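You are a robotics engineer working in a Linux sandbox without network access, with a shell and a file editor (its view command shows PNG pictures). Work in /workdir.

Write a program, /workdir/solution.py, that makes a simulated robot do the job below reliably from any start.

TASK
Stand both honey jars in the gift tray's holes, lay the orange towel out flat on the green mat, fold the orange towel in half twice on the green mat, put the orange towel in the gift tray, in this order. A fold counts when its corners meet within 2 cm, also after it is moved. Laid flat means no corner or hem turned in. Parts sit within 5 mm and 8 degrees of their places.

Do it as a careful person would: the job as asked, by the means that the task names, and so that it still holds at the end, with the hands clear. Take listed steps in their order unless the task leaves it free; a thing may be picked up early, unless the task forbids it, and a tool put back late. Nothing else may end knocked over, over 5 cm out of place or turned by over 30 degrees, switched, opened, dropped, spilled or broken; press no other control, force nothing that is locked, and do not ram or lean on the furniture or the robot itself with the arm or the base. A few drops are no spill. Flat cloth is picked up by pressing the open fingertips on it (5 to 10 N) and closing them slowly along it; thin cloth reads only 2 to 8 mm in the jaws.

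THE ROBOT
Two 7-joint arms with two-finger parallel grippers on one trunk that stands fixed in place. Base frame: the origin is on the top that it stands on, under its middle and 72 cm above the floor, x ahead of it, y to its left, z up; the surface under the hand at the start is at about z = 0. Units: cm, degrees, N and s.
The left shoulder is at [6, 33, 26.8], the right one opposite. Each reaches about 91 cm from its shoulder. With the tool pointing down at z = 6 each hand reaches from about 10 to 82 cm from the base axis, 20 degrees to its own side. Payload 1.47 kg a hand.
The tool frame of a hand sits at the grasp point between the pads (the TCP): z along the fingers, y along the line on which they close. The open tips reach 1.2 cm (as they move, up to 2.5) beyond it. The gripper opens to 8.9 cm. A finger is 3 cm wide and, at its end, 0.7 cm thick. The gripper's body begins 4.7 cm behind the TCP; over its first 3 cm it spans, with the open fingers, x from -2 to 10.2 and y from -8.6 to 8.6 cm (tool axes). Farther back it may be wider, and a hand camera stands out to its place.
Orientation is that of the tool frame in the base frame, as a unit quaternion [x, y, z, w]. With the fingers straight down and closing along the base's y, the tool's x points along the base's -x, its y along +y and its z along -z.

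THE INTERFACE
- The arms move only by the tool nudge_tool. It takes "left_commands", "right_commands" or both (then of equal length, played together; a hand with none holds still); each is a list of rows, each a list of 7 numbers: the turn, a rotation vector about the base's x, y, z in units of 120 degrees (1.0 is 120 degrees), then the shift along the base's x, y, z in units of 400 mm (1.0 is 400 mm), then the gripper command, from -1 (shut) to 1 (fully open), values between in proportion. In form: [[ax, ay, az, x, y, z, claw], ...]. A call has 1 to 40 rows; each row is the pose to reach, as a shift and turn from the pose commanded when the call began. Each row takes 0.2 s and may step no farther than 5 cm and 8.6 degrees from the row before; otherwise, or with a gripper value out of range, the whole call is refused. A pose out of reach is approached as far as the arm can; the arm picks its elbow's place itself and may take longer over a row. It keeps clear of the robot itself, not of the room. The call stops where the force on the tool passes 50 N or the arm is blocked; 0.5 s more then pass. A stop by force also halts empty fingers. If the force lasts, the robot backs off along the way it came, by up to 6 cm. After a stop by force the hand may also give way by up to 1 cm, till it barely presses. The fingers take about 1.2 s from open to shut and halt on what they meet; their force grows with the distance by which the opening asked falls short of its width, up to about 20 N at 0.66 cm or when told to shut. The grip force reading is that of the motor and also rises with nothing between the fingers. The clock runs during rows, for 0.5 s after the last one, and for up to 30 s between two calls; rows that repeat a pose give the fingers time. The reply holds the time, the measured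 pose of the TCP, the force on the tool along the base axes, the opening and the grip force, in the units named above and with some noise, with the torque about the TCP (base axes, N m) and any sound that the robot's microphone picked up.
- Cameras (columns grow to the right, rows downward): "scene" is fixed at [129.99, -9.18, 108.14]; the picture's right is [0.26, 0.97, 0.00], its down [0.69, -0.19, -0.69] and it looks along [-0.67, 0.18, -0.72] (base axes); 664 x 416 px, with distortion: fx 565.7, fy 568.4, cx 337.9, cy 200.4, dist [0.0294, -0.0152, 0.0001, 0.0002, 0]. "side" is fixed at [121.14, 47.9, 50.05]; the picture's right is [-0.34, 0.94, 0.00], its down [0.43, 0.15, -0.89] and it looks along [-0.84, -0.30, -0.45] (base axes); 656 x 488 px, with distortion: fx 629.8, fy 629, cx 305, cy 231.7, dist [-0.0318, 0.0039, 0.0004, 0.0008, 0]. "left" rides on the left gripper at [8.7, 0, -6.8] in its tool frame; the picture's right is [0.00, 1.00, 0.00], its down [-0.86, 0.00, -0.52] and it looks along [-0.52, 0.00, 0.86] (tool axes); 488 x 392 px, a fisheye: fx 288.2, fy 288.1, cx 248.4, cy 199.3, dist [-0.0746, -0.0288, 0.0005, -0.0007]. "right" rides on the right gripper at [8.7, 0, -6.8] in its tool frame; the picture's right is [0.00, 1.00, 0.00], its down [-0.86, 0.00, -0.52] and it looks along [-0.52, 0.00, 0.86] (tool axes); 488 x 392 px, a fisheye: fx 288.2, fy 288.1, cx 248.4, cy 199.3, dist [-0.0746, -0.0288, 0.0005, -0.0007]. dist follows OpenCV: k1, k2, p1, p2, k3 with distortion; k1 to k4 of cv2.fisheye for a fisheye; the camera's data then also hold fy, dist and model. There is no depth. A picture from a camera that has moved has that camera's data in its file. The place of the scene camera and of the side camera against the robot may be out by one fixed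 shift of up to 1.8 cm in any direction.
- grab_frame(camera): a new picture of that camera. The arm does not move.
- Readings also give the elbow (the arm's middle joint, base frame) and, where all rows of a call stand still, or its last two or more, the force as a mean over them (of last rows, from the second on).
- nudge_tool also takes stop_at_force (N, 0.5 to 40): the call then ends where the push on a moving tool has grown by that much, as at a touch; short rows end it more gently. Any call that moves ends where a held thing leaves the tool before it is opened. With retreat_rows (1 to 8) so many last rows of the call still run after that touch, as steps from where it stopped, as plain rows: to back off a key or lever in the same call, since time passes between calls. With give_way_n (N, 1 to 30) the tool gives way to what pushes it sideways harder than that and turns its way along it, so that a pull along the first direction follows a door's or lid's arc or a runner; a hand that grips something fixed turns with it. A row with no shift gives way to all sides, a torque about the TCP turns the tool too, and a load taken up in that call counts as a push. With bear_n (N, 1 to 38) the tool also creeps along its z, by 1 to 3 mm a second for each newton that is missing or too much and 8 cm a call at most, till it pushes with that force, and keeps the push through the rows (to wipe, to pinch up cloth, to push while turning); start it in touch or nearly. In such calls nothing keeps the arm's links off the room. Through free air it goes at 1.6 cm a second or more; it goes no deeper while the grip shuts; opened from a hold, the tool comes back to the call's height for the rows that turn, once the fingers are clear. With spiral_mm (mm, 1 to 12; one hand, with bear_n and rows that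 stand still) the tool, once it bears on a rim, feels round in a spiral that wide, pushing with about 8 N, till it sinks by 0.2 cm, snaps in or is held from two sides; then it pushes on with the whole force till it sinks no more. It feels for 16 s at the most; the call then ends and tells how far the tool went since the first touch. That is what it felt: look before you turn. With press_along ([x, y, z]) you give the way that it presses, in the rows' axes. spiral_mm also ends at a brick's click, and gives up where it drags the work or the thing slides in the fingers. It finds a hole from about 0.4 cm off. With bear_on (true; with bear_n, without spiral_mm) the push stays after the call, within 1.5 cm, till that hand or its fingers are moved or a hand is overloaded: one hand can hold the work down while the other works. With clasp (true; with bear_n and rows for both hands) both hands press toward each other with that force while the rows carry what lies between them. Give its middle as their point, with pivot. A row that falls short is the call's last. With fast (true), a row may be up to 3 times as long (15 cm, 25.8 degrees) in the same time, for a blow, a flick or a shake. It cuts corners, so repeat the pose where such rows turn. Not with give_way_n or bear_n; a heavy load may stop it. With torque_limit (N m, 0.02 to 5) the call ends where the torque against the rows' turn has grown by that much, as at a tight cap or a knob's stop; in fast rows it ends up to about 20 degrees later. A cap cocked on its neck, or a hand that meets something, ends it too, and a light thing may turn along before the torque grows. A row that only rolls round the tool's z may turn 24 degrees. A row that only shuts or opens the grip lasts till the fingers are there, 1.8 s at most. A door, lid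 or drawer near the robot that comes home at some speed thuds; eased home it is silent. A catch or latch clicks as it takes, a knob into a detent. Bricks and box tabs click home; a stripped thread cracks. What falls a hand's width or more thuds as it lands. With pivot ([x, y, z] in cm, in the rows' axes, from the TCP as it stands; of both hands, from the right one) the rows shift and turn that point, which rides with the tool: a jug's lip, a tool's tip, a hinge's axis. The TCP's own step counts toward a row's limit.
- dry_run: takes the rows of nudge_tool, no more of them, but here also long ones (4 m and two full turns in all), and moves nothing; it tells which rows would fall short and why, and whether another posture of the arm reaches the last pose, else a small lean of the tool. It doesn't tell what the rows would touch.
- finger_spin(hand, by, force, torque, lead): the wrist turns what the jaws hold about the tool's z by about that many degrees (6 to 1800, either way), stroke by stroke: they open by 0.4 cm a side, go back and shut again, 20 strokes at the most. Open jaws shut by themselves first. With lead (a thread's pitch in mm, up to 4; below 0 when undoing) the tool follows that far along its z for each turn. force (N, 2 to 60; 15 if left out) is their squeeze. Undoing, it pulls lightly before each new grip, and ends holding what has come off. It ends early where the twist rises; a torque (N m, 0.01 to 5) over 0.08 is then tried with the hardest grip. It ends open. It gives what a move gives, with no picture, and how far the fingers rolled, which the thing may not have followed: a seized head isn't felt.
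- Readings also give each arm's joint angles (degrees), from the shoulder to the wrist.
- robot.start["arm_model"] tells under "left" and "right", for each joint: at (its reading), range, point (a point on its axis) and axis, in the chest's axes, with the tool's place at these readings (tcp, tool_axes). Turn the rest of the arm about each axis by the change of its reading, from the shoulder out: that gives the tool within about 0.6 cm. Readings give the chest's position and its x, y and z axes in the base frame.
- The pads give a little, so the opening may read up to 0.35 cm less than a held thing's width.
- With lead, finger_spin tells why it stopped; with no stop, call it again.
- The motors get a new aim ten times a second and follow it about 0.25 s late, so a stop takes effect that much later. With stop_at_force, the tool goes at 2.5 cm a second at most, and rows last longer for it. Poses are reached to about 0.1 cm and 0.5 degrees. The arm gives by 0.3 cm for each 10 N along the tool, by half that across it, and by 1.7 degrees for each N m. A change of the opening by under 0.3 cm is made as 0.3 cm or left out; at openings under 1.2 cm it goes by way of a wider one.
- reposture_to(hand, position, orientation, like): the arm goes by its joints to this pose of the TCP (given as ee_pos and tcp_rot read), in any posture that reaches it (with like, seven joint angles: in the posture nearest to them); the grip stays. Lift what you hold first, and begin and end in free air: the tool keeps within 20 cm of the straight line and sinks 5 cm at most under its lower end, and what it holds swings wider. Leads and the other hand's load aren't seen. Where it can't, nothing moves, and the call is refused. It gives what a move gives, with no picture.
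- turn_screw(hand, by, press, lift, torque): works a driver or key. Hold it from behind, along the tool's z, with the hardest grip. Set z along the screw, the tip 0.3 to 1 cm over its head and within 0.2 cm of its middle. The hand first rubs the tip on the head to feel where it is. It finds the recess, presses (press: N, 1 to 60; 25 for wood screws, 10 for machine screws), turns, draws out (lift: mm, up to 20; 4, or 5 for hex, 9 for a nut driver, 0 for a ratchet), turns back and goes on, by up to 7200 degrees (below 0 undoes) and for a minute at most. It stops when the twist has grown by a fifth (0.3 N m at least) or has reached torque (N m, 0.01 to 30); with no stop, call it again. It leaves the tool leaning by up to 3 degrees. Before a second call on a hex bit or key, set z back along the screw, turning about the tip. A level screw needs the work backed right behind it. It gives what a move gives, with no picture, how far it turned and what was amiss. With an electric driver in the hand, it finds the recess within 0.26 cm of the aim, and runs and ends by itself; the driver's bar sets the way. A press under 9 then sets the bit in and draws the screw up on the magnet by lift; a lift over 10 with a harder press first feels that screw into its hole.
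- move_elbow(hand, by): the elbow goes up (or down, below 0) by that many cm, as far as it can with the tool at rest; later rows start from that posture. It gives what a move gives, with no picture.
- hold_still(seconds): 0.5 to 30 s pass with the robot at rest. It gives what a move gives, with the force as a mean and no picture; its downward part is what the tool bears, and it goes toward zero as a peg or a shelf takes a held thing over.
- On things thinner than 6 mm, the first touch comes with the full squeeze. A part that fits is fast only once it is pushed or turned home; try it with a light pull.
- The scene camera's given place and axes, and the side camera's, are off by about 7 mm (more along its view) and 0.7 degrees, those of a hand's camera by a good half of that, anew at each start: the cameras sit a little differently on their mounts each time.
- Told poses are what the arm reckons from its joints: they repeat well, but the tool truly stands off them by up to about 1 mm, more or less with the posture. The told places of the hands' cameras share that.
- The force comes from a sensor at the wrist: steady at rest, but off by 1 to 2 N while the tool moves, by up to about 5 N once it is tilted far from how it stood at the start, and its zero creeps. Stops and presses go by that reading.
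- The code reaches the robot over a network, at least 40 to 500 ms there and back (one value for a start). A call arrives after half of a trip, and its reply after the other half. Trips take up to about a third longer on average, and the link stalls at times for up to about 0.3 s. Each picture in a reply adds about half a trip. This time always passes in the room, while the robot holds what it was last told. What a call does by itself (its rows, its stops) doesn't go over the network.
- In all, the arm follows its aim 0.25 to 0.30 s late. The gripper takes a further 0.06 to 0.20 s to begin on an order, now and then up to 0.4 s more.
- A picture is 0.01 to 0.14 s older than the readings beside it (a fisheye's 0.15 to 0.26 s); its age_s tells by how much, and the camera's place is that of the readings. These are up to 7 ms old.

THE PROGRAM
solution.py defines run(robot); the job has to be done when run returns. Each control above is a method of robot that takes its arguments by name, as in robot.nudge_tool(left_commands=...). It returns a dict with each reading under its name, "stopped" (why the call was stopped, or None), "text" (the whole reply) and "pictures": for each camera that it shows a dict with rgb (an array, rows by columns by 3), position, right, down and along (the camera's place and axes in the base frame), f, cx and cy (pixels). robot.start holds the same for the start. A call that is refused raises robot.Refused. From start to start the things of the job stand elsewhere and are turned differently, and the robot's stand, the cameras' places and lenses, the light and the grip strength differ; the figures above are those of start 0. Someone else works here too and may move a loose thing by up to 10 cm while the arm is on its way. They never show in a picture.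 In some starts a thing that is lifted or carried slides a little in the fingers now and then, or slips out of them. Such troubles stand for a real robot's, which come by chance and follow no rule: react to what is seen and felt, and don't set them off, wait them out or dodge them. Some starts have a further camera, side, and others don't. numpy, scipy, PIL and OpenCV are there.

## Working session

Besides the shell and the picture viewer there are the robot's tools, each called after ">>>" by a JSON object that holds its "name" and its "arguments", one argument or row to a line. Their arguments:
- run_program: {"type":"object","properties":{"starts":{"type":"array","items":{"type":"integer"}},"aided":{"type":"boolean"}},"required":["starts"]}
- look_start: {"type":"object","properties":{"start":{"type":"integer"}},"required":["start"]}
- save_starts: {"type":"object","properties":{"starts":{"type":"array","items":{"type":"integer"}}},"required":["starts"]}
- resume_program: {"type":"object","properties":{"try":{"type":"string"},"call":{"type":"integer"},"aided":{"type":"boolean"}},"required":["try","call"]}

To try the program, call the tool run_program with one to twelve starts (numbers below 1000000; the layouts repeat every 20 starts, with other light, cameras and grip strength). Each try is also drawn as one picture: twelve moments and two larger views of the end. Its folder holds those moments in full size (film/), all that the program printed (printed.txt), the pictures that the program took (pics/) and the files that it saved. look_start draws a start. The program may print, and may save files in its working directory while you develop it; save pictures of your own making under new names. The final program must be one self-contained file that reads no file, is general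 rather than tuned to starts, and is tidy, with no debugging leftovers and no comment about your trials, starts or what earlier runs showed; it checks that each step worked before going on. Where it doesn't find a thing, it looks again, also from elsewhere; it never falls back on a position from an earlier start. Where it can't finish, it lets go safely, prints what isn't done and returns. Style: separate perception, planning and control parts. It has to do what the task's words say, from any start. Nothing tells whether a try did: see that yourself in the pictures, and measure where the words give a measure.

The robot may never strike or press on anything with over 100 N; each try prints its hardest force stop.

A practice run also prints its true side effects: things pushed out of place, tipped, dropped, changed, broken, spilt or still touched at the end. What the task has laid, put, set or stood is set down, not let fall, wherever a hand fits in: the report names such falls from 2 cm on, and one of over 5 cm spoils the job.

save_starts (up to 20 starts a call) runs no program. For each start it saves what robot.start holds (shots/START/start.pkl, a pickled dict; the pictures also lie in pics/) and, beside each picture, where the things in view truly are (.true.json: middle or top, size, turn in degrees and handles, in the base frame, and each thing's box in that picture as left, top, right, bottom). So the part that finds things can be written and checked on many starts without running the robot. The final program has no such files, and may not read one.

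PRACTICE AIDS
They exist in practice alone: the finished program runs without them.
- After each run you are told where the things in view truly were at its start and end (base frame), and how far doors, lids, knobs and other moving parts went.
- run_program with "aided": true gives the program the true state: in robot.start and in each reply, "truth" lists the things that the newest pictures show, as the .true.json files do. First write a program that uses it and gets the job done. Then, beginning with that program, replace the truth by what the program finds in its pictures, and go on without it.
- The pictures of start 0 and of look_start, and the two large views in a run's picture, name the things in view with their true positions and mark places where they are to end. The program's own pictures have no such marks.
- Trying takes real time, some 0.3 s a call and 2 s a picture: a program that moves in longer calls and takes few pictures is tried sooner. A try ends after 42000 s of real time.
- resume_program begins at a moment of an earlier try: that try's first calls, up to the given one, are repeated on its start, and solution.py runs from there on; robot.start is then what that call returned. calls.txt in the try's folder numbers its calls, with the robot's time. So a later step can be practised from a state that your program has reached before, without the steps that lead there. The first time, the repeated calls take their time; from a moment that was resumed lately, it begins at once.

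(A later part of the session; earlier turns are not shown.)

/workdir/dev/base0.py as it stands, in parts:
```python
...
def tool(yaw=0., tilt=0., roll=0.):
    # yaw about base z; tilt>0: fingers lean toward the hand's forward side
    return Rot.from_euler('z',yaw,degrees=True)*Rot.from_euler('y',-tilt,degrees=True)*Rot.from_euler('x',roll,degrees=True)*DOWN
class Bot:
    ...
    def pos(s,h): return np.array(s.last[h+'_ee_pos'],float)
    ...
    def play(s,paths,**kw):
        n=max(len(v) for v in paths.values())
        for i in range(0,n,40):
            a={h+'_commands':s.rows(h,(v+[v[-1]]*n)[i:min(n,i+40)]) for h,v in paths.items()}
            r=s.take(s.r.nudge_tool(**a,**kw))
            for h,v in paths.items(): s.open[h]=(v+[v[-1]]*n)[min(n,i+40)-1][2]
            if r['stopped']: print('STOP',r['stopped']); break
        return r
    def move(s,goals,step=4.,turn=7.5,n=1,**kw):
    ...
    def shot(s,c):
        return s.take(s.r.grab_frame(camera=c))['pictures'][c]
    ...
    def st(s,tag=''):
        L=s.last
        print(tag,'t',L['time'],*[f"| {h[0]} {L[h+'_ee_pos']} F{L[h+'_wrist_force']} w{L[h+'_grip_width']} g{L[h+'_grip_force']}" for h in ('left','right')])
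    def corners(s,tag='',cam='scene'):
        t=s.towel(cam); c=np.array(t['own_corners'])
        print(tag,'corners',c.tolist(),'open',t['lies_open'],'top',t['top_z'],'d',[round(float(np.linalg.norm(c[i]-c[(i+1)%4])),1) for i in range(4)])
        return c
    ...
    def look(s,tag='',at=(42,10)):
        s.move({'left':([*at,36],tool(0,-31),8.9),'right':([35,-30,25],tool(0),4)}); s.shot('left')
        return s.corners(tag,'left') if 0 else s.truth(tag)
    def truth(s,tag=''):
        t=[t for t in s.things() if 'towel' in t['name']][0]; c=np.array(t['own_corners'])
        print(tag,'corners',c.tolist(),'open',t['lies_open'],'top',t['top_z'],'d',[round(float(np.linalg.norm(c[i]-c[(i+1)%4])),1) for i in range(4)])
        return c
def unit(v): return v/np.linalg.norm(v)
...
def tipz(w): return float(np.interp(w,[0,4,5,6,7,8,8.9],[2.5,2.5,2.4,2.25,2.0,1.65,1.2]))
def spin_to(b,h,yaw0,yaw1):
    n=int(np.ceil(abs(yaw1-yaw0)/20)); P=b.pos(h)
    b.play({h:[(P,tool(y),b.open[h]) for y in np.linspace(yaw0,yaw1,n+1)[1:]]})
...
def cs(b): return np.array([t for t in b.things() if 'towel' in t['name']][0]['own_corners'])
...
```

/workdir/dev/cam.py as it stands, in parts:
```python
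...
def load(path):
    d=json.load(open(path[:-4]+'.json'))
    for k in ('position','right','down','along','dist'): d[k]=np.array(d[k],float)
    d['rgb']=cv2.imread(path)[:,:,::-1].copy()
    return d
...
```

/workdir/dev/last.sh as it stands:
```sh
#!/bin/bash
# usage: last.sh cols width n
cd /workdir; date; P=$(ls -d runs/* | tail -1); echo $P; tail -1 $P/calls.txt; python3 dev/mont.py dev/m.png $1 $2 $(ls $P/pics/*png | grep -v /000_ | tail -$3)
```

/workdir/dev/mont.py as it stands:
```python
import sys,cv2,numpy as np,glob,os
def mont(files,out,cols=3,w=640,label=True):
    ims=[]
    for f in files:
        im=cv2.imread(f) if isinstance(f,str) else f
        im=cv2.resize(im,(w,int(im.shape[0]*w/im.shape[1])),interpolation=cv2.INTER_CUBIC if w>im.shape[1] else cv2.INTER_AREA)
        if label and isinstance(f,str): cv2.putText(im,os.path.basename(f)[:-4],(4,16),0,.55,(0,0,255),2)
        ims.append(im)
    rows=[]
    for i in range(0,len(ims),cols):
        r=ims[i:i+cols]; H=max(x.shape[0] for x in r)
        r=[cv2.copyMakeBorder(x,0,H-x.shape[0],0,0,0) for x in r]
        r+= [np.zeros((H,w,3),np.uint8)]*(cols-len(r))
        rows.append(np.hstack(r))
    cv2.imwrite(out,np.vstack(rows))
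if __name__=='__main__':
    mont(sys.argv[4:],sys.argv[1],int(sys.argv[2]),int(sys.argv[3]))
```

View /workdir/dev/m.png

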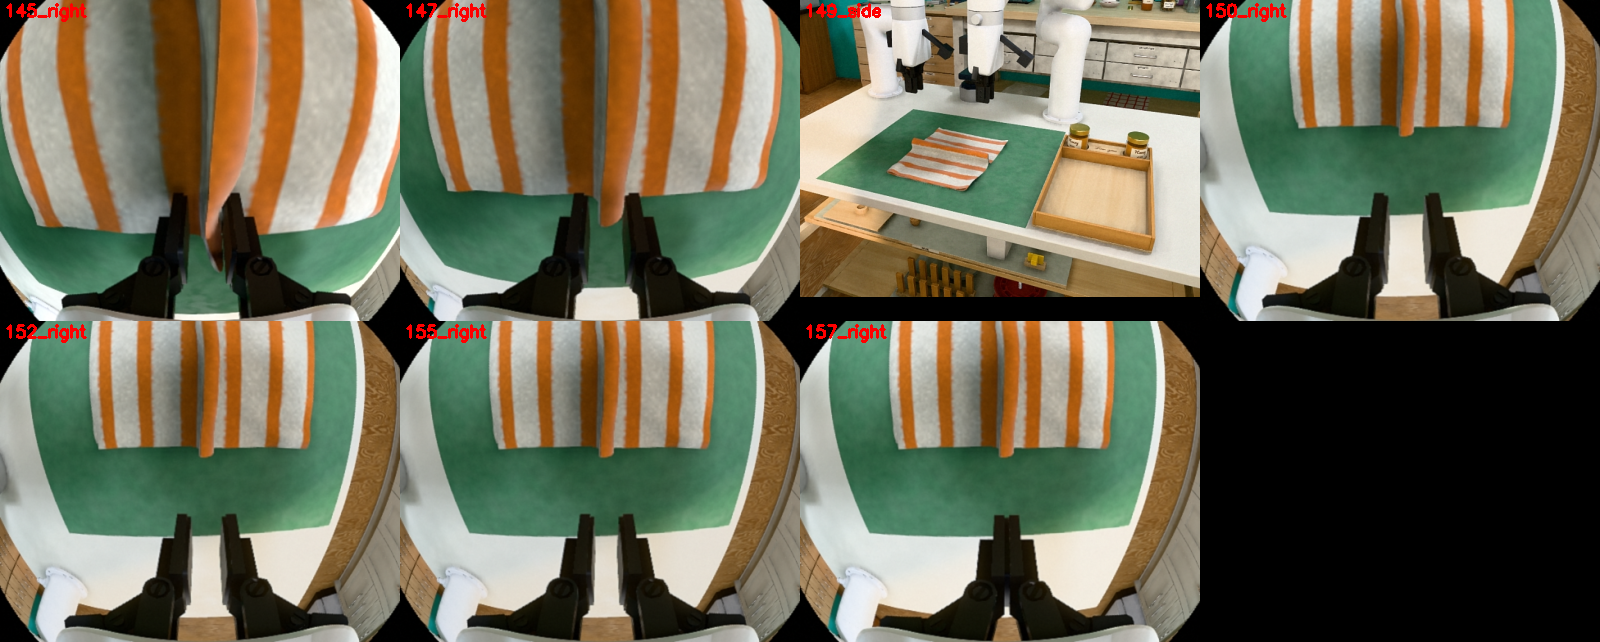

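```bash
cd /workdir; cat > dev/e15.py <<'E'
def run(robot):
    b=Bot(robot); H=('left','right')
    c=b.truth('start')[:,:2]; M=c.mean(0); u=unit(c[1]+c[2]-c[0]-c[3]); n=np.array([-u[1],u[0]]); a=np.degrees(np.arctan2(u[1],u[0]))
    b.move({'left':([42,25,15],tool(0),7),'right':([42,-5,15],tool(-90),7)}); spin_to(b,'left',0,270)
    c0=cs(b); goals={'left':(M+n*20.,270+a),'right':(M+n*1.3,-90+a)}; W=7.8; F=5
    b.move({h:([*g[0],tipz(W)+4.5],tool(g[1]),W) for h,g in goals.items()}); b.move({h:([*g[0],tipz(W)+.4],tool(g[1]),W) for h,g in goals.items()},step=2)
    P={h:b.pos(h) for h in goals}
    b.play({h:[(P[h],tool(g[1]),x) for x in [W]+list(np.linspace(W,2.0,6)[1:])] for h,g in goals.items()},bear_n=F); b.st(' gathered'); print((cs(b)-c0).round(1).tolist())
    b.move({h:([*g[0],b.pos(h)[2]+.4],None,2) for h,g in goals.items()})
    b.move({h:(None,None,.85) for h in H}); b.st('held');  print((cs(b)-c0).round(1).tolist()); b.shot('right')
    b.move({h:(b.pos(h)+[0,0,4],None,.85) for h in H},step=2); b.st(); print((cs(b)-c0).round(1).tolist()); b.shot('right')
    b.move({h:(b.pos(h)+[0,0,13],None,.85) for h in H},step=2); b.st(); b.corners('up','side'); b.shot('right')
    for w in (.5,0):
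        b.move({h:(None,None,w) for h in H}); b.st(); b.truth(); b.shot('right')
E
cat dev/base0.py dev/e15.py > solution.py
```

```text
(no output)
```

>>> {"name": "resume_program", "arguments": {
  "try": "runs/014_start0",
  "call": 102,
  "aided": true
}}

```text
start 0: the program ran to its end; ended at 242 s after 17 calls; force stops 0; side effects: none; picture: runs/024_start0/film.png
truly, at the start (base frame, cm): little honey jar middle [42.1, 20.3, 3.8], turned 66.0 degrees; little honey jar middle [42.7, 30.6, 3.8], turned 115.0 degrees; orange towel middle [49.5, -22.0, 2.1], its own corners [[38.7, -31.2, 0.6], [40.2, -22.8, 0.1], [61.4, -16.7, 0.7], [45.2, -26.2, 5.6]], 20% lying open; green mat top [40.0, 10.5, 0.0], turned 90.0 degrees; gift tray top [47.5, 48.0, 0.5], turned 90.0 degrees; gift tray middle [44.0, 48.0, 1.8], turned 90.0 degrees
truly, at the end (base frame, cm): little honey jar middle [30.1, 41.0, 4.3], turned 65.0 degrees; little honey jar middle [30.1, 55.0, 4.3], turned 116.0 degrees; orange towel middle [42.4, 10.7, 0.6], its own corners [[28.8, 1.9, 0.1], [54.1, 0.2, 0.4], [54.0, -0.1, 0.4], [29.6, 1.2, 0.9]], 40% lying open; green mat top [40.0, 10.5, 0.0], turned 90.0 degrees; gift tray top [47.5, 48.0, 0.5], turned 90.0 degrees; gift tray middle [44.1, 48.0, 1.8], turned 90.0 degrees
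start corners [[26.1, 1.0, 0.1], [57.7, -0.3, 0.4], [57.8, -0.8, 0.4], [26.6, 0.4, 0.9]] open 0.51 top 1.4 d [31.6, 0.5, 31.2, 1.1]
 gathered t 229.4 | l [43.04, 20.01, 2.79] F[0.4, 0.4, 6.1] w1.96 g1.0 | r [42.23, 1.38, 2.77] F[0.1, 0.7, 6.0] w1.96 g1.4
[[2.8, -0.1, 0.0], [-2.7, -0.1, -0.2], [-2.7, 0.0, -0.1], [3.0, 0.0, 0.0]]
held t 231.9 | l [42.61, 20.13, 2.93] F[0.4, -0.3, 0.2] w0.84 g0.9 | r [41.92, 1.29, 2.9] F[0.1, 0.3, 0.2] w0.84 g0.4
[[2.5, -0.1, 0.0], [-3.1, -0.2, -0.1], [-3.1, 0.0, -0.1], [2.6, 0.0, 0.0]]
STOP stopped in row 2 (right hand): the held thing left the tool; the commanded pose is now the measured one
 t 234.0 | l [42.69, 20.21, 6.95] F[0.4, -0.1, -0.2] w0.84 g0.4 | r [41.87, 1.21, 6.84] F[0.1, 0.4, -0.2] w0.84 g0.0
[[2.8, 0.5, 0.0], [-3.8, 0.0, 0.1], [-4.0, 0.3, 0.1], [3.1, 0.5, 0.0]]
 t 236.8 | l [42.65, 20.25, 19.96] F[0.4, -0.1, -0.1] w0.79 g0.0 | r [41.81, 1.22, 19.86] F[0.1, 0.2, -0.1] w0.84 g0.0
up corners [[28.8, 1.9, 0.1], [54.1, 0.2, 0.4], [54.0, -0.1, 0.4], [29.6, 1.2, 0.9]] open 0.4 top 4.0 d [25.4, 0.3, 24.4, 1.3]
 t 239.5 | l [42.65, 20.24, 19.92] F[0.4, 0.1, -0.1] w0.44 g0.0 | r [41.81, 1.2, 19.78] F[0.1, 0.0, -0.2] w0.4 g0.1
 corners [[28.8, 1.9, 0.1], [54.1, 0.2, 0.4], [54.0, -0.1, 0.4], [29.6, 1.2, 0.9]] open 0.4 top 4.0 d [25.4, 0.3, 24.4, 1.3]
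 t 241.3 | l [42.65, 20.25, 19.92] F[0.5, -0.1, -0.2] w0.0 g16.2 | r [41.81, 1.2, 19.78] F[0.1, 0.1, -0.1] w0.0 g15.9
 corners [[28.8, 1.9, 0.1], [54.1, 0.2, 0.4], [54.0, -0.1, 0.4], [29.6, 1.2, 0.9]] open 0.4 top 4.0 d [25.4, 0.3, 24.4, 1.3]
```

```bash
cd /workdir; dev/last.sh 3 480 6
```

```text
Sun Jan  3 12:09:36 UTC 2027
runs/024_start0
119 241.6 s grab_frame
```

View /workdir/dev/m.png

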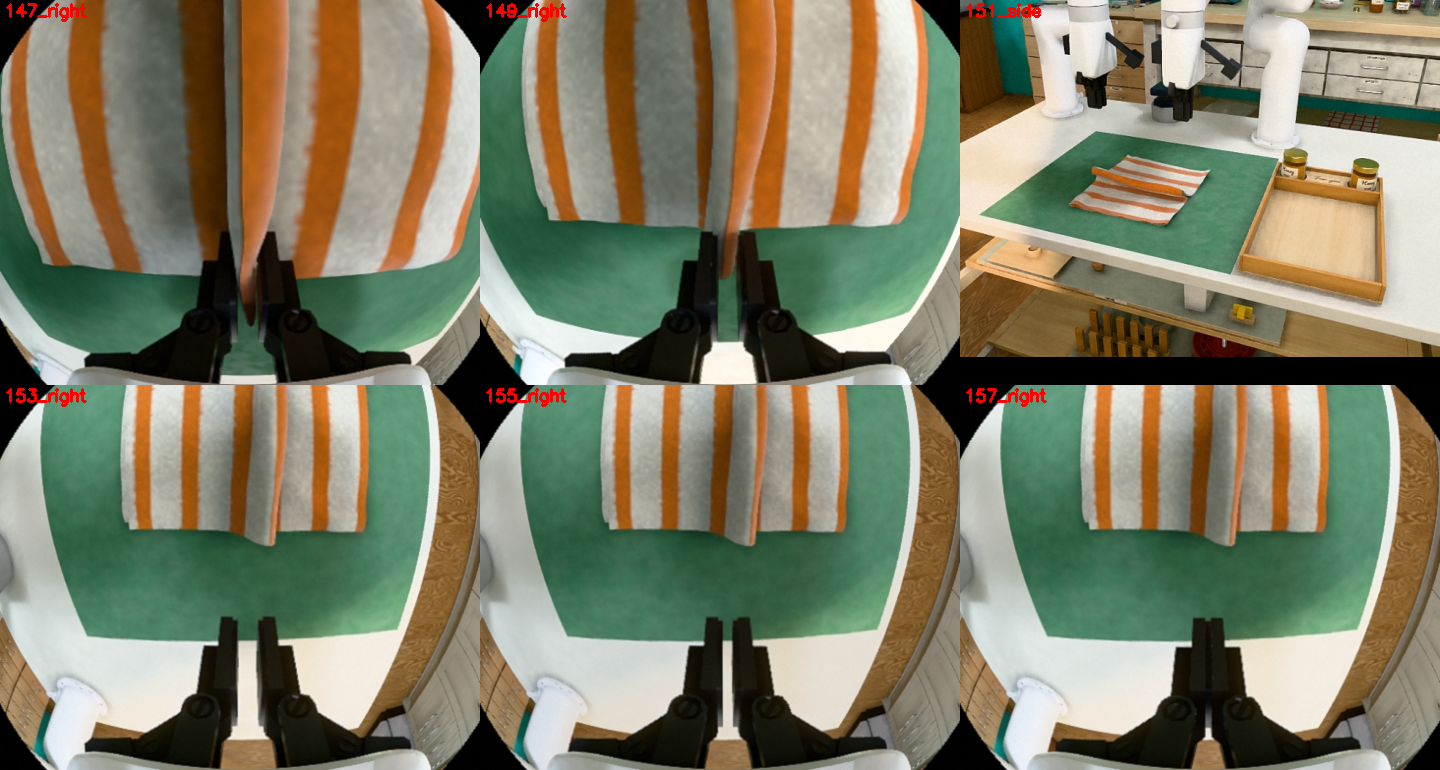

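```bash
cd /workdir; python3 - <<'E'
s=open('dev/e15.py').read()
i=s.index("    b.move({h:(b.pos(h)+[0,0,4],None,.85)")
s=s[:i]+"""    b.move({h:(None,None,.5) for h in H}); b.st('held');  print((cs(b)-c0).round(1).tolist())
    b.move({h:(b.pos(h)+[0,0,4],None,.5) for h in H},step=2); b.st(); print((cs(b)-c0).round(1).tolist()); b.shot('right')
    b.move({h:(b.pos(h)+[0,0,13],None,.5) for h in H},step=2); b.st(); b.corners('up','side'); b.shot('right')
    b.move({h:(None,None,0) for h in H}); b.st(); b.truth()
    b.move({h:(b.pos(h)+[0,0,3],None,0) for h in H}); b.st(); b.truth(); b.shot('right')
"""
open('dev/e15.py','w').write(s)
E
cat dev/base0.py dev/e15.py > solution.py
```

```text
(no output)
```

>>> {"name": "resume_program", "arguments": {
  "try": "runs/014_start0",
  "call": 102,
  "aided": true
}}

```text
start 0: the program ran to its end; ended at 252 s after 17 calls; force stops 0; side effects: gift towel is still touched; picture: runs/025_start0/film.png
truly, at the start (base frame, cm): little honey jar middle [42.1, 20.3, 3.8], turned 66.0 degrees; little honey jar middle [42.7, 30.6, 3.8], turned 115.0 degrees; orange towel middle [49.5, -22.0, 2.1], its own corners [[38.7, -31.2, 0.6], [40.2, -22.8, 0.1], [61.4, -16.7, 0.7], [45.2, -26.2, 5.6]], 20% lying open; green mat top [40.0, 10.5, 0.0], turned 90.0 degrees; gift tray top [47.5, 48.0, 0.5], turned 90.0 degrees; gift tray middle [44.0, 48.0, 1.8], turned 90.0 degrees
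truly, at the end (base frame, cm): little honey jar middle [30.1, 41.0, 4.3], turned 65.0 degrees; little honey jar middle [30.1, 55.0, 4.3], turned 116.0 degrees; orange towel middle [42.4, 10.3, 14.8], its own corners [[41.7, 1.0, 6.0], [42.9, 0.3, 7.6], [43.0, -0.1, 7.7], [39.6, -0.1, 8.0]], 6% lying open; green mat top [40.0, 10.5, 0.0], turned 90.0 degrees; gift tray top [47.5, 48.0, 0.5], turned 90.0 degrees; gift tray middle [44.1, 48.0, 1.8], turned 90.0 degrees
start corners [[26.1, 1.0, 0.1], [57.7, -0.3, 0.4], [57.8, -0.8, 0.4], [26.6, 0.4, 0.9]] open 0.51 top 1.4 d [31.6, 0.5, 31.2, 1.1]
 gathered t 229.5 | l [43.02, 20.02, 2.78] F[-0.6, -0.9, 6.4] w1.87 g0.7 | r [42.23, 1.38, 2.78] F[0.2, 1.1, 4.6] w1.96 g0.9
[[2.6, 0.0, 0.0], [-2.7, -0.1, -0.1], [-2.7, 0.0, -0.1], [3.0, 0.0, 0.0]]
held t 236.4 | l [42.69, 20.12, 2.95] F[0.3, -0.2, 0.0] w0.84 g0.6 | r [41.91, 1.26, 2.91] F[0.1, 0.3, 0.5] w0.88 g0.9
[[2.4, -0.1, 0.0], [-3.1, -0.3, -0.2], [-3.1, -0.2, -0.2], [2.9, -0.2, 0.0]]
held t 239.1 | l [42.69, 20.12, 2.95] F[0.3, -0.2, -0.1] w0.44 g8.2 | r [41.91, 1.26, 2.93] F[-0.1, 0.1, 0.3] w1.32 g1.4
[[2.1, 0.3, 0.0], [-3.0, -0.1, -0.1], [-3.0, 0.0, -0.1], [2.5, 0.2, 0.0]]
 t 240.3 | l [42.68, 20.13, 6.92] F[0.4, -0.1, -0.2] w0.44 g7.2 | r [41.85, 1.25, 6.82] F[0.0, 0.3, -0.4] w0.53 g4.7
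[[3.3, 0.4, 0.0], [-4.7, -0.1, -0.1], [-4.7, 0.0, -0.1], [3.9, 0.1, 0.0]]
 t 243.1 | l [42.68, 20.16, 19.91] F[0.4, -0.2, -0.2] w0.44 g7.4 | r [41.9, 1.23, 19.88] F[0.1, 0.3, -0.3] w0.53 g5.5
up corners [[42.2, 0.9, 3.0], [43.2, 0.3, 4.7], [43.3, -0.1, 4.7], [39.7, 0.0, 5.1]] open 0.07 top 20.4 d [2.1, 0.4, 3.6, 3.4]
 t 250.0 | l [42.68, 20.17, 19.91] F[0.4, -0.1, -0.1] w0.4 g19.8 | r [41.89, 1.28, 19.83] F[0.2, 0.3, -0.4] w0.53 g4.8
 corners [[41.7, 0.9, 3.0], [42.9, 0.3, 4.6], [42.9, -0.1, 4.7], [39.7, -0.1, 5.0]] open 0.06 top 20.3 d [2.1, 0.4, 3.2, 3.0]
 t 251.1 | l [42.69, 20.15, 22.97] F[0.6, 0.1, 0.2] w0.4 g20.6 | r [41.91, 1.27, 22.84] F[0.0, 0.1, -0.2] w0.53 g5.0
 corners [[41.8, 1.0, 6.0], [43.1, 0.3, 7.6], [43.2, -0.1, 7.7], [39.4, 0.0, 8.1]] open 0.06 top 23.4 d [2.2, 0.4, 3.8, 3.3]
```

```bash
cd /workdir
cat >> dev/base0.py <<'E'
def gather(b,goals,F=5,w1=2,rise=.3,n=4):
    """hand -> (xy,yaw,W)"""
    b.move({h:([*g[0],tipz(g[2])+4.5],tool(g[1]),g[2]) for h,g in goals.items()}); b.move({h:([*g[0],tipz(g[2])+.4],tool(g[1]),g[2]) for h,g in goals.items()},step=2)
    t0=b.last['time']; P={h:b.pos(h) for h in goals}
    b.play({h:[(P[h],tool(g[1]),x) for x in [g[2]]+list(np.linspace(g[2],w1,n+1)[1:])] for h,g in goals.items()},bear_n=F)
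    b.play({h:[([*g[0],b.pos(h)[2]+rise],tool(g[1]),0)]*2 for h,g in goals.items()}); b.st(' shut %.1f'%(b.last['time']-t0))
E
cat > dev/e17.py <<'E'
def run(robot):
    b=Bot(robot); H=('left','right')
    c=b.truth('start')[:,:2]; A=(c[0]+c[3])/2; u=unit(c[1]+c[2]-c[0]-c[3]); n=np.array([-u[1],u[0]]); a=np.degrees(np.arctan2(u[1],u[0]))
    W=5.5; IN=.9; S=W/2+.8
    c0=cs(b)
    gather(b,{'right':(A+u*IN+n*S,a,W),'left':(A+u*IN+n*(21.3-S),a,W)}); print((cs(b)-c0).round(1).tolist()); b.shot('right')
    d=np.linalg.norm((b.pos('left')-b.pos('right'))[:2]); print('d',d)
    def both(x,z,y=10,a=0,step=3,**kw):
        n=np.array([-np.sin(np.radians(a)),np.cos(np.radians(a))])*d/2
        b.move({'left':([x+n[0],y+n[1],z],tool(a),0),'right':([x-n[0],y-n[1],z],tool(a),0)},step=step,**kw)
    both(33,20); both(34,35.5); b.st(); b.corners('up','side')
    both(42,32); both(54,18.5,step=2); b.st(); c=b.corners('half','side')[:,:2]; b.shot('left')
    T=(c[1]+c[2])/2; x1=T[0]+IN
    for t in (20,45,70):
        both(T[0]+16.3-15*np.sin(np.radians(t)),3.2+15*np.cos(np.radians(t)),T[1]+10.65,step=2)
    both(x1,3.4,T[1]+10.65,step=2); b.st(); b.corners('down','side')
    b.move({h:(None,None,W) for h in H},n=3); b.corners('open','side')
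    b.move({h:(b.pos(h)+[0,0,6],None,W) for h in H},step=2)
    b.look('fold2'); b.shot('side')
E
cat dev/base0.py dev/e17.py > solution.py
```

```text
(no output)
```

>>> {"name": "resume_program", "arguments": {
  "try": "runs/014_start0",
  "call": 102,
  "aided": true
}}

```text
start 0: the program ran to its end; ended at 264 s after 23 calls; force stops 0; side effects: none; picture: runs/026_start0/film.png
truly, at the start (base frame, cm): little honey jar middle [42.1, 20.3, 3.8], turned 66.0 degrees; little honey jar middle [42.7, 30.6, 3.8], turned 115.0 degrees; orange towel middle [49.5, -22.0, 2.1], its own corners [[38.7, -31.2, 0.6], [40.2, -22.8, 0.1], [61.4, -16.7, 0.7], [45.2, -26.2, 5.6]], 20% lying open; green mat top [40.0, 10.5, 0.0], turned 90.0 degrees; gift tray top [47.5, 48.0, 0.5], turned 90.0 degrees; gift tray middle [44.0, 48.0, 1.8], turned 90.0 degrees
truly, at the end (base frame, cm): little honey jar middle [30.1, 41.0, 4.3], turned 65.0 degrees; little honey jar middle [30.1, 55.0, 4.3], turned 116.0 degrees; orange towel middle [54.9, 8.9, 1.0], its own corners [[48.9, 1.7, 0.9], [48.1, -0.4, 0.1], [49.6, -1.4, 0.1], [49.1, 0.8, 1.0]], 24% lying open; green mat top [40.0, 10.5, 0.0], turned 90.0 degrees; gift tray top [47.5, 48.0, 0.5], turned 90.0 degrees
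start corners [[26.1, 1.0, 0.1], [57.7, -0.3, 0.4], [57.8, -0.8, 0.4], [26.6, 0.4, 0.9]] open 0.51 top 1.4 d [31.6, 0.5, 31.2, 1.1]
 shut 15.1 t 234.8 | l [27.98, 18.06, 3.09] F[-0.2, -11.6, 0.2] w0.29 g16.1 | r [27.33, 4.67, 3.07] F[0.0, 11.4, 0.2] w0.59 g12.7
[[0.4, 2.2, 0.0], [-0.2, 0.1, 0.0], [-0.2, 0.2, 0.0], [0.1, 2.6, -0.7]]
d 13.405767415556634
 t 239.4 | l [33.99, 16.7, 35.43] F[0.5, -12.8, -0.1] w0.29 g20.2 | r [33.87, 3.26, 35.33] F[-0.3, 12.8, -0.6] w0.59 g12.8
up corners [[32.7, 3.4, 30.6], [39.0, -0.9, 5.9], [38.9, -1.7, 6.3], [33.3, 1.9, 31.7]] open 0.1 top 34.0 d [25.9, 0.9, 26.3, 2.0]
 t 244.4 | l [54.04, 16.68, 18.46] F[1.0, -9.2, 0.4] w0.29 g19.9 | r [53.99, 3.46, 18.51] F[-0.2, 9.2, -0.4] w0.53 g20.4
half corners [[52.9, 3.5, 13.7], [48.4, -1.3, 0.1], [49.6, -2.3, 0.1], [53.4, 2.0, 15.0]] open 0.2 top 17.1 d [15.1, 1.6, 16.0, 2.0]
 t 252.4 | l [50.02, 15.56, 3.53] F[1.0, -11.9, 1.7] w0.29 g20.0 | r [49.96, 2.27, 3.5] F[-0.7, 11.5, 1.1] w0.53 g19.7
down corners [[49.2, 0.9, 0.6], [48.5, -1.4, 0.1], [49.6, -2.3, 0.1], [49.4, 0.6, 0.8]] open 0.24 top 3.6 d [2.5, 1.4, 3.0, 0.4]
open corners [[49.0, 1.8, 0.9], [48.0, -0.3, 0.1], [49.6, -1.4, 0.1], [49.2, 1.1, 1.2]] open 0.24 top 3.8 d [2.5, 1.9, 2.8, 0.8]
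fold2 corners [[48.9, 1.7, 0.9], [48.1, -0.4, 0.1], [49.6, -1.4, 0.1], [49.1, 0.8, 1.0]] open 0.24 top 3.7 d [2.4, 1.8, 2.4, 0.9]
```

```bash
cd /workdir; dev/last.sh 4 440 8
```

```text
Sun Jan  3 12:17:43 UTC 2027
runs/026_start0
125 263.3 s grab_frame
```

View /workdir/dev/m.png

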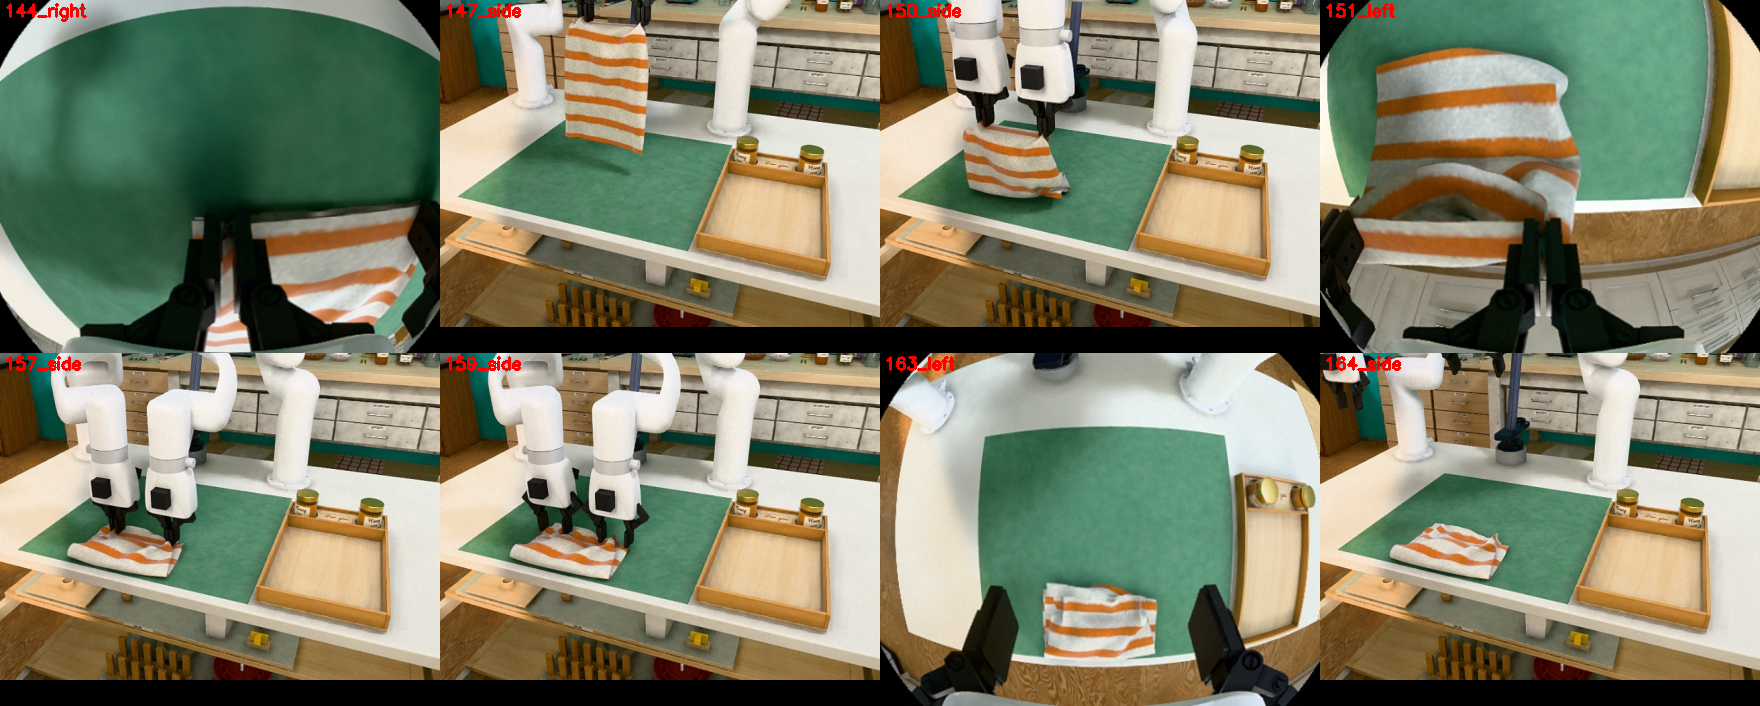

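```bash
cd /workdir
cat > solution.py <<'E'
import time, os
def run(robot):
    t=time.time(); print('begin',time.strftime('%X'),os.getpid())
    robot.hold_still(seconds=10)
    print('end',time.strftime('%X'),time.time()-t)
E
```

```text
(no output)
```

>>> {"name": "run_program", "arguments": {
  "starts": [0,1,2,3],
  "aided": true
}}

```text
start 0: the program ran to its end; ended at 11 s after 1 calls; force stops 0; side effects: none; picture: runs/027_start0/film.png
truly, at the start (base frame, cm): little honey jar middle [42.1, 20.3, 3.8], turned 66.0 degrees; little honey jar middle [42.7, 30.6, 3.8], turned 115.0 degrees; orange towel middle [49.5, -22.0, 2.1], its own corners [[38.7, -31.2, 0.6], [40.2, -22.8, 0.1], [61.4, -16.7, 0.7], [45.2, -26.2, 5.6]], 20% lying open; green mat top [40.0, 10.5, 0.0], turned 90.0 degrees; gift tray top [47.5, 48.0, 0.5], turned 90.0 degrees; gift tray middle [44.0, 48.0, 1.8], turned 90.0 degrees
truly, at the end (base frame, cm): little honey jar middle [42.1, 20.3, 3.8], turned 66.0 degrees; little honey jar middle [42.7, 30.6, 3.8], turned 115.0 degrees; orange towel middle [49.5, -22.0, 2.1], its own corners [[38.7, -31.2, 0.6], [40.2, -22.8, 0.1], [61.4, -16.7, 0.7], [45.2, -26.2, 5.6]], 20% lying open; green mat top [40.0, 10.5, 0.0], turned 90.0 degrees; gift tray top [47.5, 48.0, 0.5], turned 90.0 degrees; gift tray middle [44.0, 48.0, 1.8], turned 90.0 degrees
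begin 12:19:57 3182
end 12:20:04 6.3939478397369385

start 1: the program ran to its end; ended at 11 s after 1 calls; force stops 0; side effects: none; picture: runs/027_start1/film.png
truly, at the start (base frame, cm): little honey jar middle [32.7, 19.0, 3.8], turned 65.0 degrees; little honey jar middle [39.1, 28.3, 3.8], turned 114.0 degrees; orange towel middle [44.5, -22.0, 2.1], its own corners [[33.7, -31.2, 0.6], [35.2, -22.8, 0.1], [56.4, -16.7, 0.7], [40.2, -26.2, 5.6]], 20% lying open; green mat top [35.0, 10.5, 0.0], turned 90.0 degrees; gift tray top [42.5, 48.0, 0.5], turned 90.0 degrees; gift tray middle [39.0, 48.0, 1.8], turned 90.0 degrees
truly, at the end (base frame, cm): little honey jar middle [32.7, 19.0, 3.8], turned 65.0 degrees; little honey jar middle [39.1, 28.3, 3.8], turned 114.0 degrees; orange towel middle [44.5, -22.0, 2.1], its own corners [[33.7, -31.2, 0.6], [35.2, -22.8, 0.1], [56.4, -16.7, 0.7], [40.2, -26.2, 5.6]], 20% lying open; green mat top [35.0, 10.5, 0.0], turned 90.0 degrees; gift tray top [42.5, 48.0, 0.5], turned 90.0 degrees; gift tray middle [39.0, 48.0, 1.8], turned 90.0 degrees
begin 12:19:56 3178
end 12:20:03 6.237315893173218

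start 2: the program ran to its end; ended at 11 s after 1 calls; force stops 0; side effects: none; picture: runs/027_start2/film.png
truly, at the start (base frame, cm): little honey jar middle [45.1, 14.2, 3.8], turned 58.0 degrees; little honey jar middle [41.0, 26.5, 3.8], turned 93.0 degrees; orange towel middle [49.5, -27.0, 2.1], its own corners [[38.7, -36.2, 0.6], [40.2, -27.8, 0.1], [61.4, -21.7, 0.7], [45.2, -31.2, 5.6]], 20% lying open; green mat top [40.0, 5.5, 0.0], turned 90.0 degrees; gift tray top [47.5, 43.0, 0.5], turned 90.0 degrees; gift tray middle [44.0, 43.0, 1.8], turned 90.0 degrees
truly, at the end (base frame, cm): little honey jar middle [45.1, 14.2, 3.8], turned 58.0 degrees; little honey jar middle [41.0, 26.5, 3.8], turned 93.0 degrees; orange towel middle [49.5, -27.0, 2.1], its own corners [[38.7, -36.2, 0.6], [40.2, -27.8, 0.1], [61.4, -21.7, 0.7], [45.2, -31.2, 5.6]], 20% lying open; green mat top [40.0, 5.5, 0.0], turned 90.0 degrees; gift tray top [47.5, 43.0, 0.5], turned 90.0 degrees; gift tray middle [44.0, 43.0, 1.8], turned 90.0 degrees
begin 12:19:56 3164
end 12:20:02 6.274669170379639

start 3: the program ran to its end; ended at 11 s after 1 calls; force stops 0; side effects: none; picture: runs/027_start3/film.png
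truly, at the start (base frame, cm): little honey jar middle [41.7, 14.4, 3.8], turned 93.0 degrees; little honey jar middle [40.9, 25.3, 3.8], turned 125.0 degrees; orange towel middle [49.5, -27.0, 2.1], its own corners [[38.7, -36.2, 0.6], [40.2, -27.8, 0.1], [61.4, -21.7, 0.7], [45.2, -31.2, 5.6]], 20% lying open; green mat top [40.0, 5.5, 0.0], turned 90.0 degrees; gift tray top [47.5, 43.0, 0.5], turned 90.0 degrees; gift tray middle [44.0, 43.0, 1.8], turned 90.0 degrees
truly, at the end (base frame, cm): little honey jar middle [41.7, 14.4, 3.8], turned 93.0 degrees; little honey jar middle [40.9, 25.3, 3.8], turned 125.0 degrees; orange towel middle [49.5, -27.0, 2.1], its own corners [[38.7, -36.2, 0.6], [40.2, -27.8, 0.1], [61.4, -21.7, 0.7], [45.2, -31.2, 5.6]], 20% lying open; green mat top [40.0, 5.5, 0.0], turned 90.0 degrees; gift tray top [47.5, 43.0, 0.5], turned 90.0 degrees; gift tray middle [44.0, 43.0, 1.8], turned 90.0 degrees
begin 12:19:56 3171
end 12:20:03 6.575437784194946
```

```bash
cd /workdir; ls -l --time-style=full-iso runs/02[789]*/printed.txt runs/030*/printed.txt runs/02[789]*/film.png runs/030*/film.png
```

```text
-rw-r--r-- 1 agent agent 1187606 1970-01-01 00:00:00.000000000 +0000 runs/027_start0/film.png
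-rw-r--r-- 1 agent agent      52 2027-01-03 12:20:04.357357210 +0000 runs/027_start0/printed.txt
-rw-r--r-- 1 agent agent 1204639 1970-01-01 00:00:00.000000000 +0000 runs/027_start1/film.png
-rw-r--r-- 1 agent agent      51 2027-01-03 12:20:03.075999194 +0000 runs/027_start1/printed.txt
-rw-r--r-- 1 agent agent 1174764 1970-01-01 00:00:00.000000000 +0000 runs/027_start2/film.png
-rw-r--r-- 1 agent agent      51 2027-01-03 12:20:02.951999189 +0000 runs/027_start2/printed.txt
-rw-r--r-- 1 agent agent 1179523 1970-01-01 00:00:00.000000000 +0000 runs/027_start3/film.png
-rw-r--r-- 1 agent agent      51 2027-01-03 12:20:03.307999202 +0000 runs/027_start3/printed.txtls: cannot access 'runs/030*/printed.txt': No such file or directory
ls: cannot access 'runs/030*/film.png': No such file or directory
```

```bash
cd /workdir
python3 - <<'E'
import pickle,json,glob,numpy as np
for s in range(20):
    d=pickle.load(open(f'shots/{s}/start.pkl','rb'))
    J={}
    for f in glob.glob(f'shots/{s}/pics/*.true.json'):
        t=json.load(open(f)); t=t['things'] if isinstance(t,dict) else t
        for k in t:
            if 'jar' in k['name']: J[tuple(k['middle'][:2])]=1
    print(s,d['left_ee_pos'],np.round(d['left_tcp_rot'],1),np.round(d['left_joint angles']).astype(int),d['right_ee_pos'],np.round(d['right_joint angles']).astype(int),list(J))
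print(d['arm_model']['left']); print(d.keys())
E
```

```text
Traceback (most recent call last):
  File "<stdin>", line 8, in <module>
KeyError: 'middle'
```

```bash
cd /workdir; python3 - <<'E'
import pickle,json,glob,numpy as np
for s in range(20):
    d=pickle.load(open(f'shots/{s}/start.pkl','rb'))
    J={}
    for f in glob.glob(f'shots/{s}/pics/*.true.json'):
        t=json.load(open(f)); t=t['things'] if isinstance(t,dict) else t
        for k in t:
            if 'jar' in k['name']: J[tuple([v for kk,v in k.items() if 'middle' in kk][0][:2])]=1
    print(s,np.round(d['left_ee_pos']).astype(int),np.round(d['left_tcp_rot'],1),np.round(d['left_joint angles']).astype(int),np.round(d['right_ee_pos']).astype(int),np.round(d['right_joint angles']).astype(int),list(J))
print(t)
print(d['arm_model']['left']); print(d.keys())
E
```

```text
Traceback (most recent call last):
  File "<stdin>", line 8, in <module>
IndexError: list index out of range
```

```bash
cd /workdir; python3 - <<'E'
import pickle,json,glob,numpy as np
for s in range(20):
    d=pickle.load(open(f'shots/{s}/start.pkl','rb'))
    J={}
    for f in glob.glob(f'shots/{s}/pics/*.true.json'):
        t=json.load(open(f)); t=t['things'] if isinstance(t,dict) else t
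        for k in t:
            if 'jar' in k['name']: J[tuple([v for kk,v in k.items() if isinstance(v,list)][0][:2])]=1
    print(s,np.round(d['left_ee_pos']).astype(int),np.round(d['left_tcp_rot'],1),np.round(d['left_joint angles']).astype(int),np.round(d['right_ee_pos']).astype(int),np.round(d['right_joint angles']).astype(int),list(J))
print(t)
print(d['arm_model']['left']); print(d.keys())
E
```

```text
0 [44 33 25] [ 0.  1. -0.  0.] [  47  -26  -41  132  -18   70 -164] [56 -3 27] [   7   24   30   81  -12   78 -142] [(42.1, 20.3), (42.7, 30.6)]
1 [40 34 27] [0. 1. 0. 0.] [-38 -32  29 135  16  75 163] [46 -1 29] [  29    6   10  100   -1   74 -141] [(32.7, 19.0), (39.1, 28.3)]
2 [33 21 35] [ 0.  1. -0.  0.] [  60  -40  -24  128  -15   90 -139] [38 -7 31] [  41  -13   -2  117    0   76 -141] [(45.1, 14.2), (41.0, 26.5)]
3 [35 17 35] [ 0.  1.  0. -0.] [  68  -34  -29  123  -16   88 -135] [38 -9 30] [  46  -16   -8  120   -2   75 -141] [(41.7, 14.4), (40.9, 25.3)]
4 [47 25 24] [0. 1. 0. 0.] [  88  -31  -66  124  -30   72 -145] [ 45 -12  27] [  37   -7   -8  118   -1   69 -151] [(43.5, 16.2), (38.8, 24.8)]
5 [40 23 28] [0. 1. 0. 0.] [  37  -26  -17  131   -8   73 -157] [ 45 -12  28] [  40   -8  -11  117   -2   70 -150] [(44.4, 11.8), (42.7, 20.5)]
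6 [39 25 32] [0. 1. 0. 0.] [  82  -47  -45  125  -31   91 -134] [46 -8 26] [  27   -2    6  113    0   69 -148] [(44.8, 14.8), (43.4, 23.6)]
7 [19 71 32] [0. 1. 0. 0.] [-72 -15   0 118   0  77 108] [45  9 27] [  42   19    5   85   -2   76 -132] [(20.7, 20.6), (23.7, 31.7)]
8 [48 46 35] [0. 1. 0. 0.] [-88 -18  60 105  15  84 149] [39 -6 32] [  38  -11    1  114    0   77 -141] [(33.8, 18.6), (35.5, 29.6)]
9 [40 50 30] [0. 1. 0. 0.] [-61 -22  29 125  11  75 143] [39  4 30] [  44    3    4  102    0   76 -132] [(31.9, 21.9), (35.3, 31.6)]
10 [42 37 27] [0. 1. 0. 0.] [-47 -27  35 131  16  72 159] [38 -7 29] [  41  -12   -2  119    0   73 -141] [(35.6, 19.3), (34.8, 32.1)]
11 [42 46 25] [0. 1. 0. 0.] [-42 -19  20 132   7  67 154] [39 -3 30] [  38   -7    4  113    0   74 -138] [(34.2, 24.0), (38.9, 32.5)]
12 [41 22 28] [0. 1. 0. 0.] [  37  -23  -17  131   -7   72 -156] [ 37 -11  34] [  48  -19  -11  117   -4   82 -142] [(43.3, 15.0), (38.2, 25.1)]
13 [43 38 30] [0. 1. 0. 0.] [-49 -24  34 124  14  76 159] [39 -5 33] [  36  -10    4  111    1   78 -140] [(33.6, 19.1), (36.2, 29.7)]
14 [43 48 29] [ 0.  1.  0. -0.] [-28 -16   5 124   1  73 157] [46  1 31] [  31   10   10   92   -2   79 -138] [(32.8, 25.5), (39.9, 36.0)]
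15 [39 25 32] [0. 1. 0. 0.] [  67  -40  -39  128  -24   85 -143] [ 45 -12  25] [  32   -6   -3  120    0   66 -151] [(41.4, 16.6), (39.2, 25.0)]
16 [ 7 73 30] [ 0.  1. -0. -0.] [-85 -15  -3 120  -1  75  92] [54  1 27] [  17   23   23   82   -9   76 -139] [(20.8, 20.2), (23.8, 37.1)]
17 [35 48 35] [0. 1. 0. 0.] [-49 -30  16 124   8  86 144] [46  3 32] [  36   12    6   87   -1   81 -137] [(18.4, 22.1), (24.8, 31.5)]
18 [35 31 35] [0. 1. 0. 0.] [  55  -48  -32  129  -23   94 -148] [45 -9 27] [  27   -3    4  113    0   70 -149] [(32.9, 20.7), (33.3, 29.1)]
19 [47 47 31] [0. 1. 0. 0.] [-89 -20  60 112  18  79 146] [46 -1 32] [  26    7   14   94   -2   79 -140] [(30.2, 20.6), (28.6, 34.8)]
[{'name': 'little honey jar', 'centre': [30.2, 20.6, 3.8], 'size': [5.2, 5.2, 7.6], 'yaw': 126.0, 'tilt': 0, 'foot_top_z': [0.0, 7.6], 'box': [25, -12, 103, 63]}, {'name': 'little honey jar', 'centre': [28.6, 34.8, 3.8], 'size': [5.2, 5.2, 7.6], 'yaw': 96.0, 'tilt': 0, 'foot_top_z': [0.0, 7.6], 'box': [104, -43, 184, 18]}, {'name': 'orange towel', 'centre': [39.5, -17.0, 2.1], 'corners': [[32.9, -26.1, 3.9], [51.4, -11.7, 0.7], [43.9, -5.2, 2.0], [28.7, -26.2, 0.6]], 'top_z': 5.6, 'own_corners': [[28.7, -26.2, 0.6], [30.3, -17.8, 0.1], [51.4, -11.7, 0.7], [35.3, -21.1, 5.6]], 'lies_open': 0.2, 'box': [-30, 79, 12, 171]}, {'name': 'green mat', 'top': [30.0, 15.5, 0.0], 'size': [51.0, 46.0], 'yaw': 90.0}, {'name': 'gift tray', 'top': [37.4, 53.0, 0.5], 'size': [20.4, 27.5], 'yaw': 90.0}, {'name': 'gift tray', 'centre': [34.0, 53.0, 1.8], 'size': [22.0, 36.0, 3.6], 'yaw': 90.0, 'tilt': 0, 'foot_top_z': [0.0, 3.6], 'box': [167, -78, 455, 161]}]
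{'at': [-89.18, -20.28, 60.31, 111.9, 17.86, 78.99, 146.0], 'range': [[-175.0, 175.0], [-116.0, 118.0], [-175.0, 175.0], [-3.0, 181.0], [-175.0, 175.0], [-95.0, 178.0], [-175.0, 175.0]], 'point': [[6.0, 33.0, 0.0], [6.0, 33.0, 0.0], [5.85, 22.85, 27.49], [10.45, 25.22, 28.39], [40.82, 42.83, 29.1], [40.82, 42.83, 29.1], [47.13, 47.08, 19.41]], 'axis': [[0.0, 0.0, -1.0], [-0.9999, 0.0143, 0.0], [0.005, 0.3465, -0.938], [-0.4836, 0.8219, 0.3011], [-0.814, -0.5487, 0.1906], [-0.559, 0.8292, 0.0001], [-0.0004, -0.0003, 1.0]], 'slides': [False, False, False, False, False, False, False], 'tcp': [47.13, 47.09, 4.43], 'tool_axes': [[-1.0, 0.0003, -0.0004], [0.0003, 1.0, 0.0003], [0.0004, 0.0003, -1.0]]}
dict_keys(['stopped', 'text', 'time', 'left_ee_pos', 'left_tcp_rot', 'left_wrist_force', 'left_torque', 'left_grip_width', 'left_grip_force', 'left_joint angles', 'left_elbow', 'right_ee_pos', 'right_tcp_rot', 'right_wrist_force', 'right_torque', 'right_grip_width', 'right_grip_force', 'right_joint angles', 'right_elbow', 'chest position', 'chest axes', 'pictures', 'arm_model'])
```

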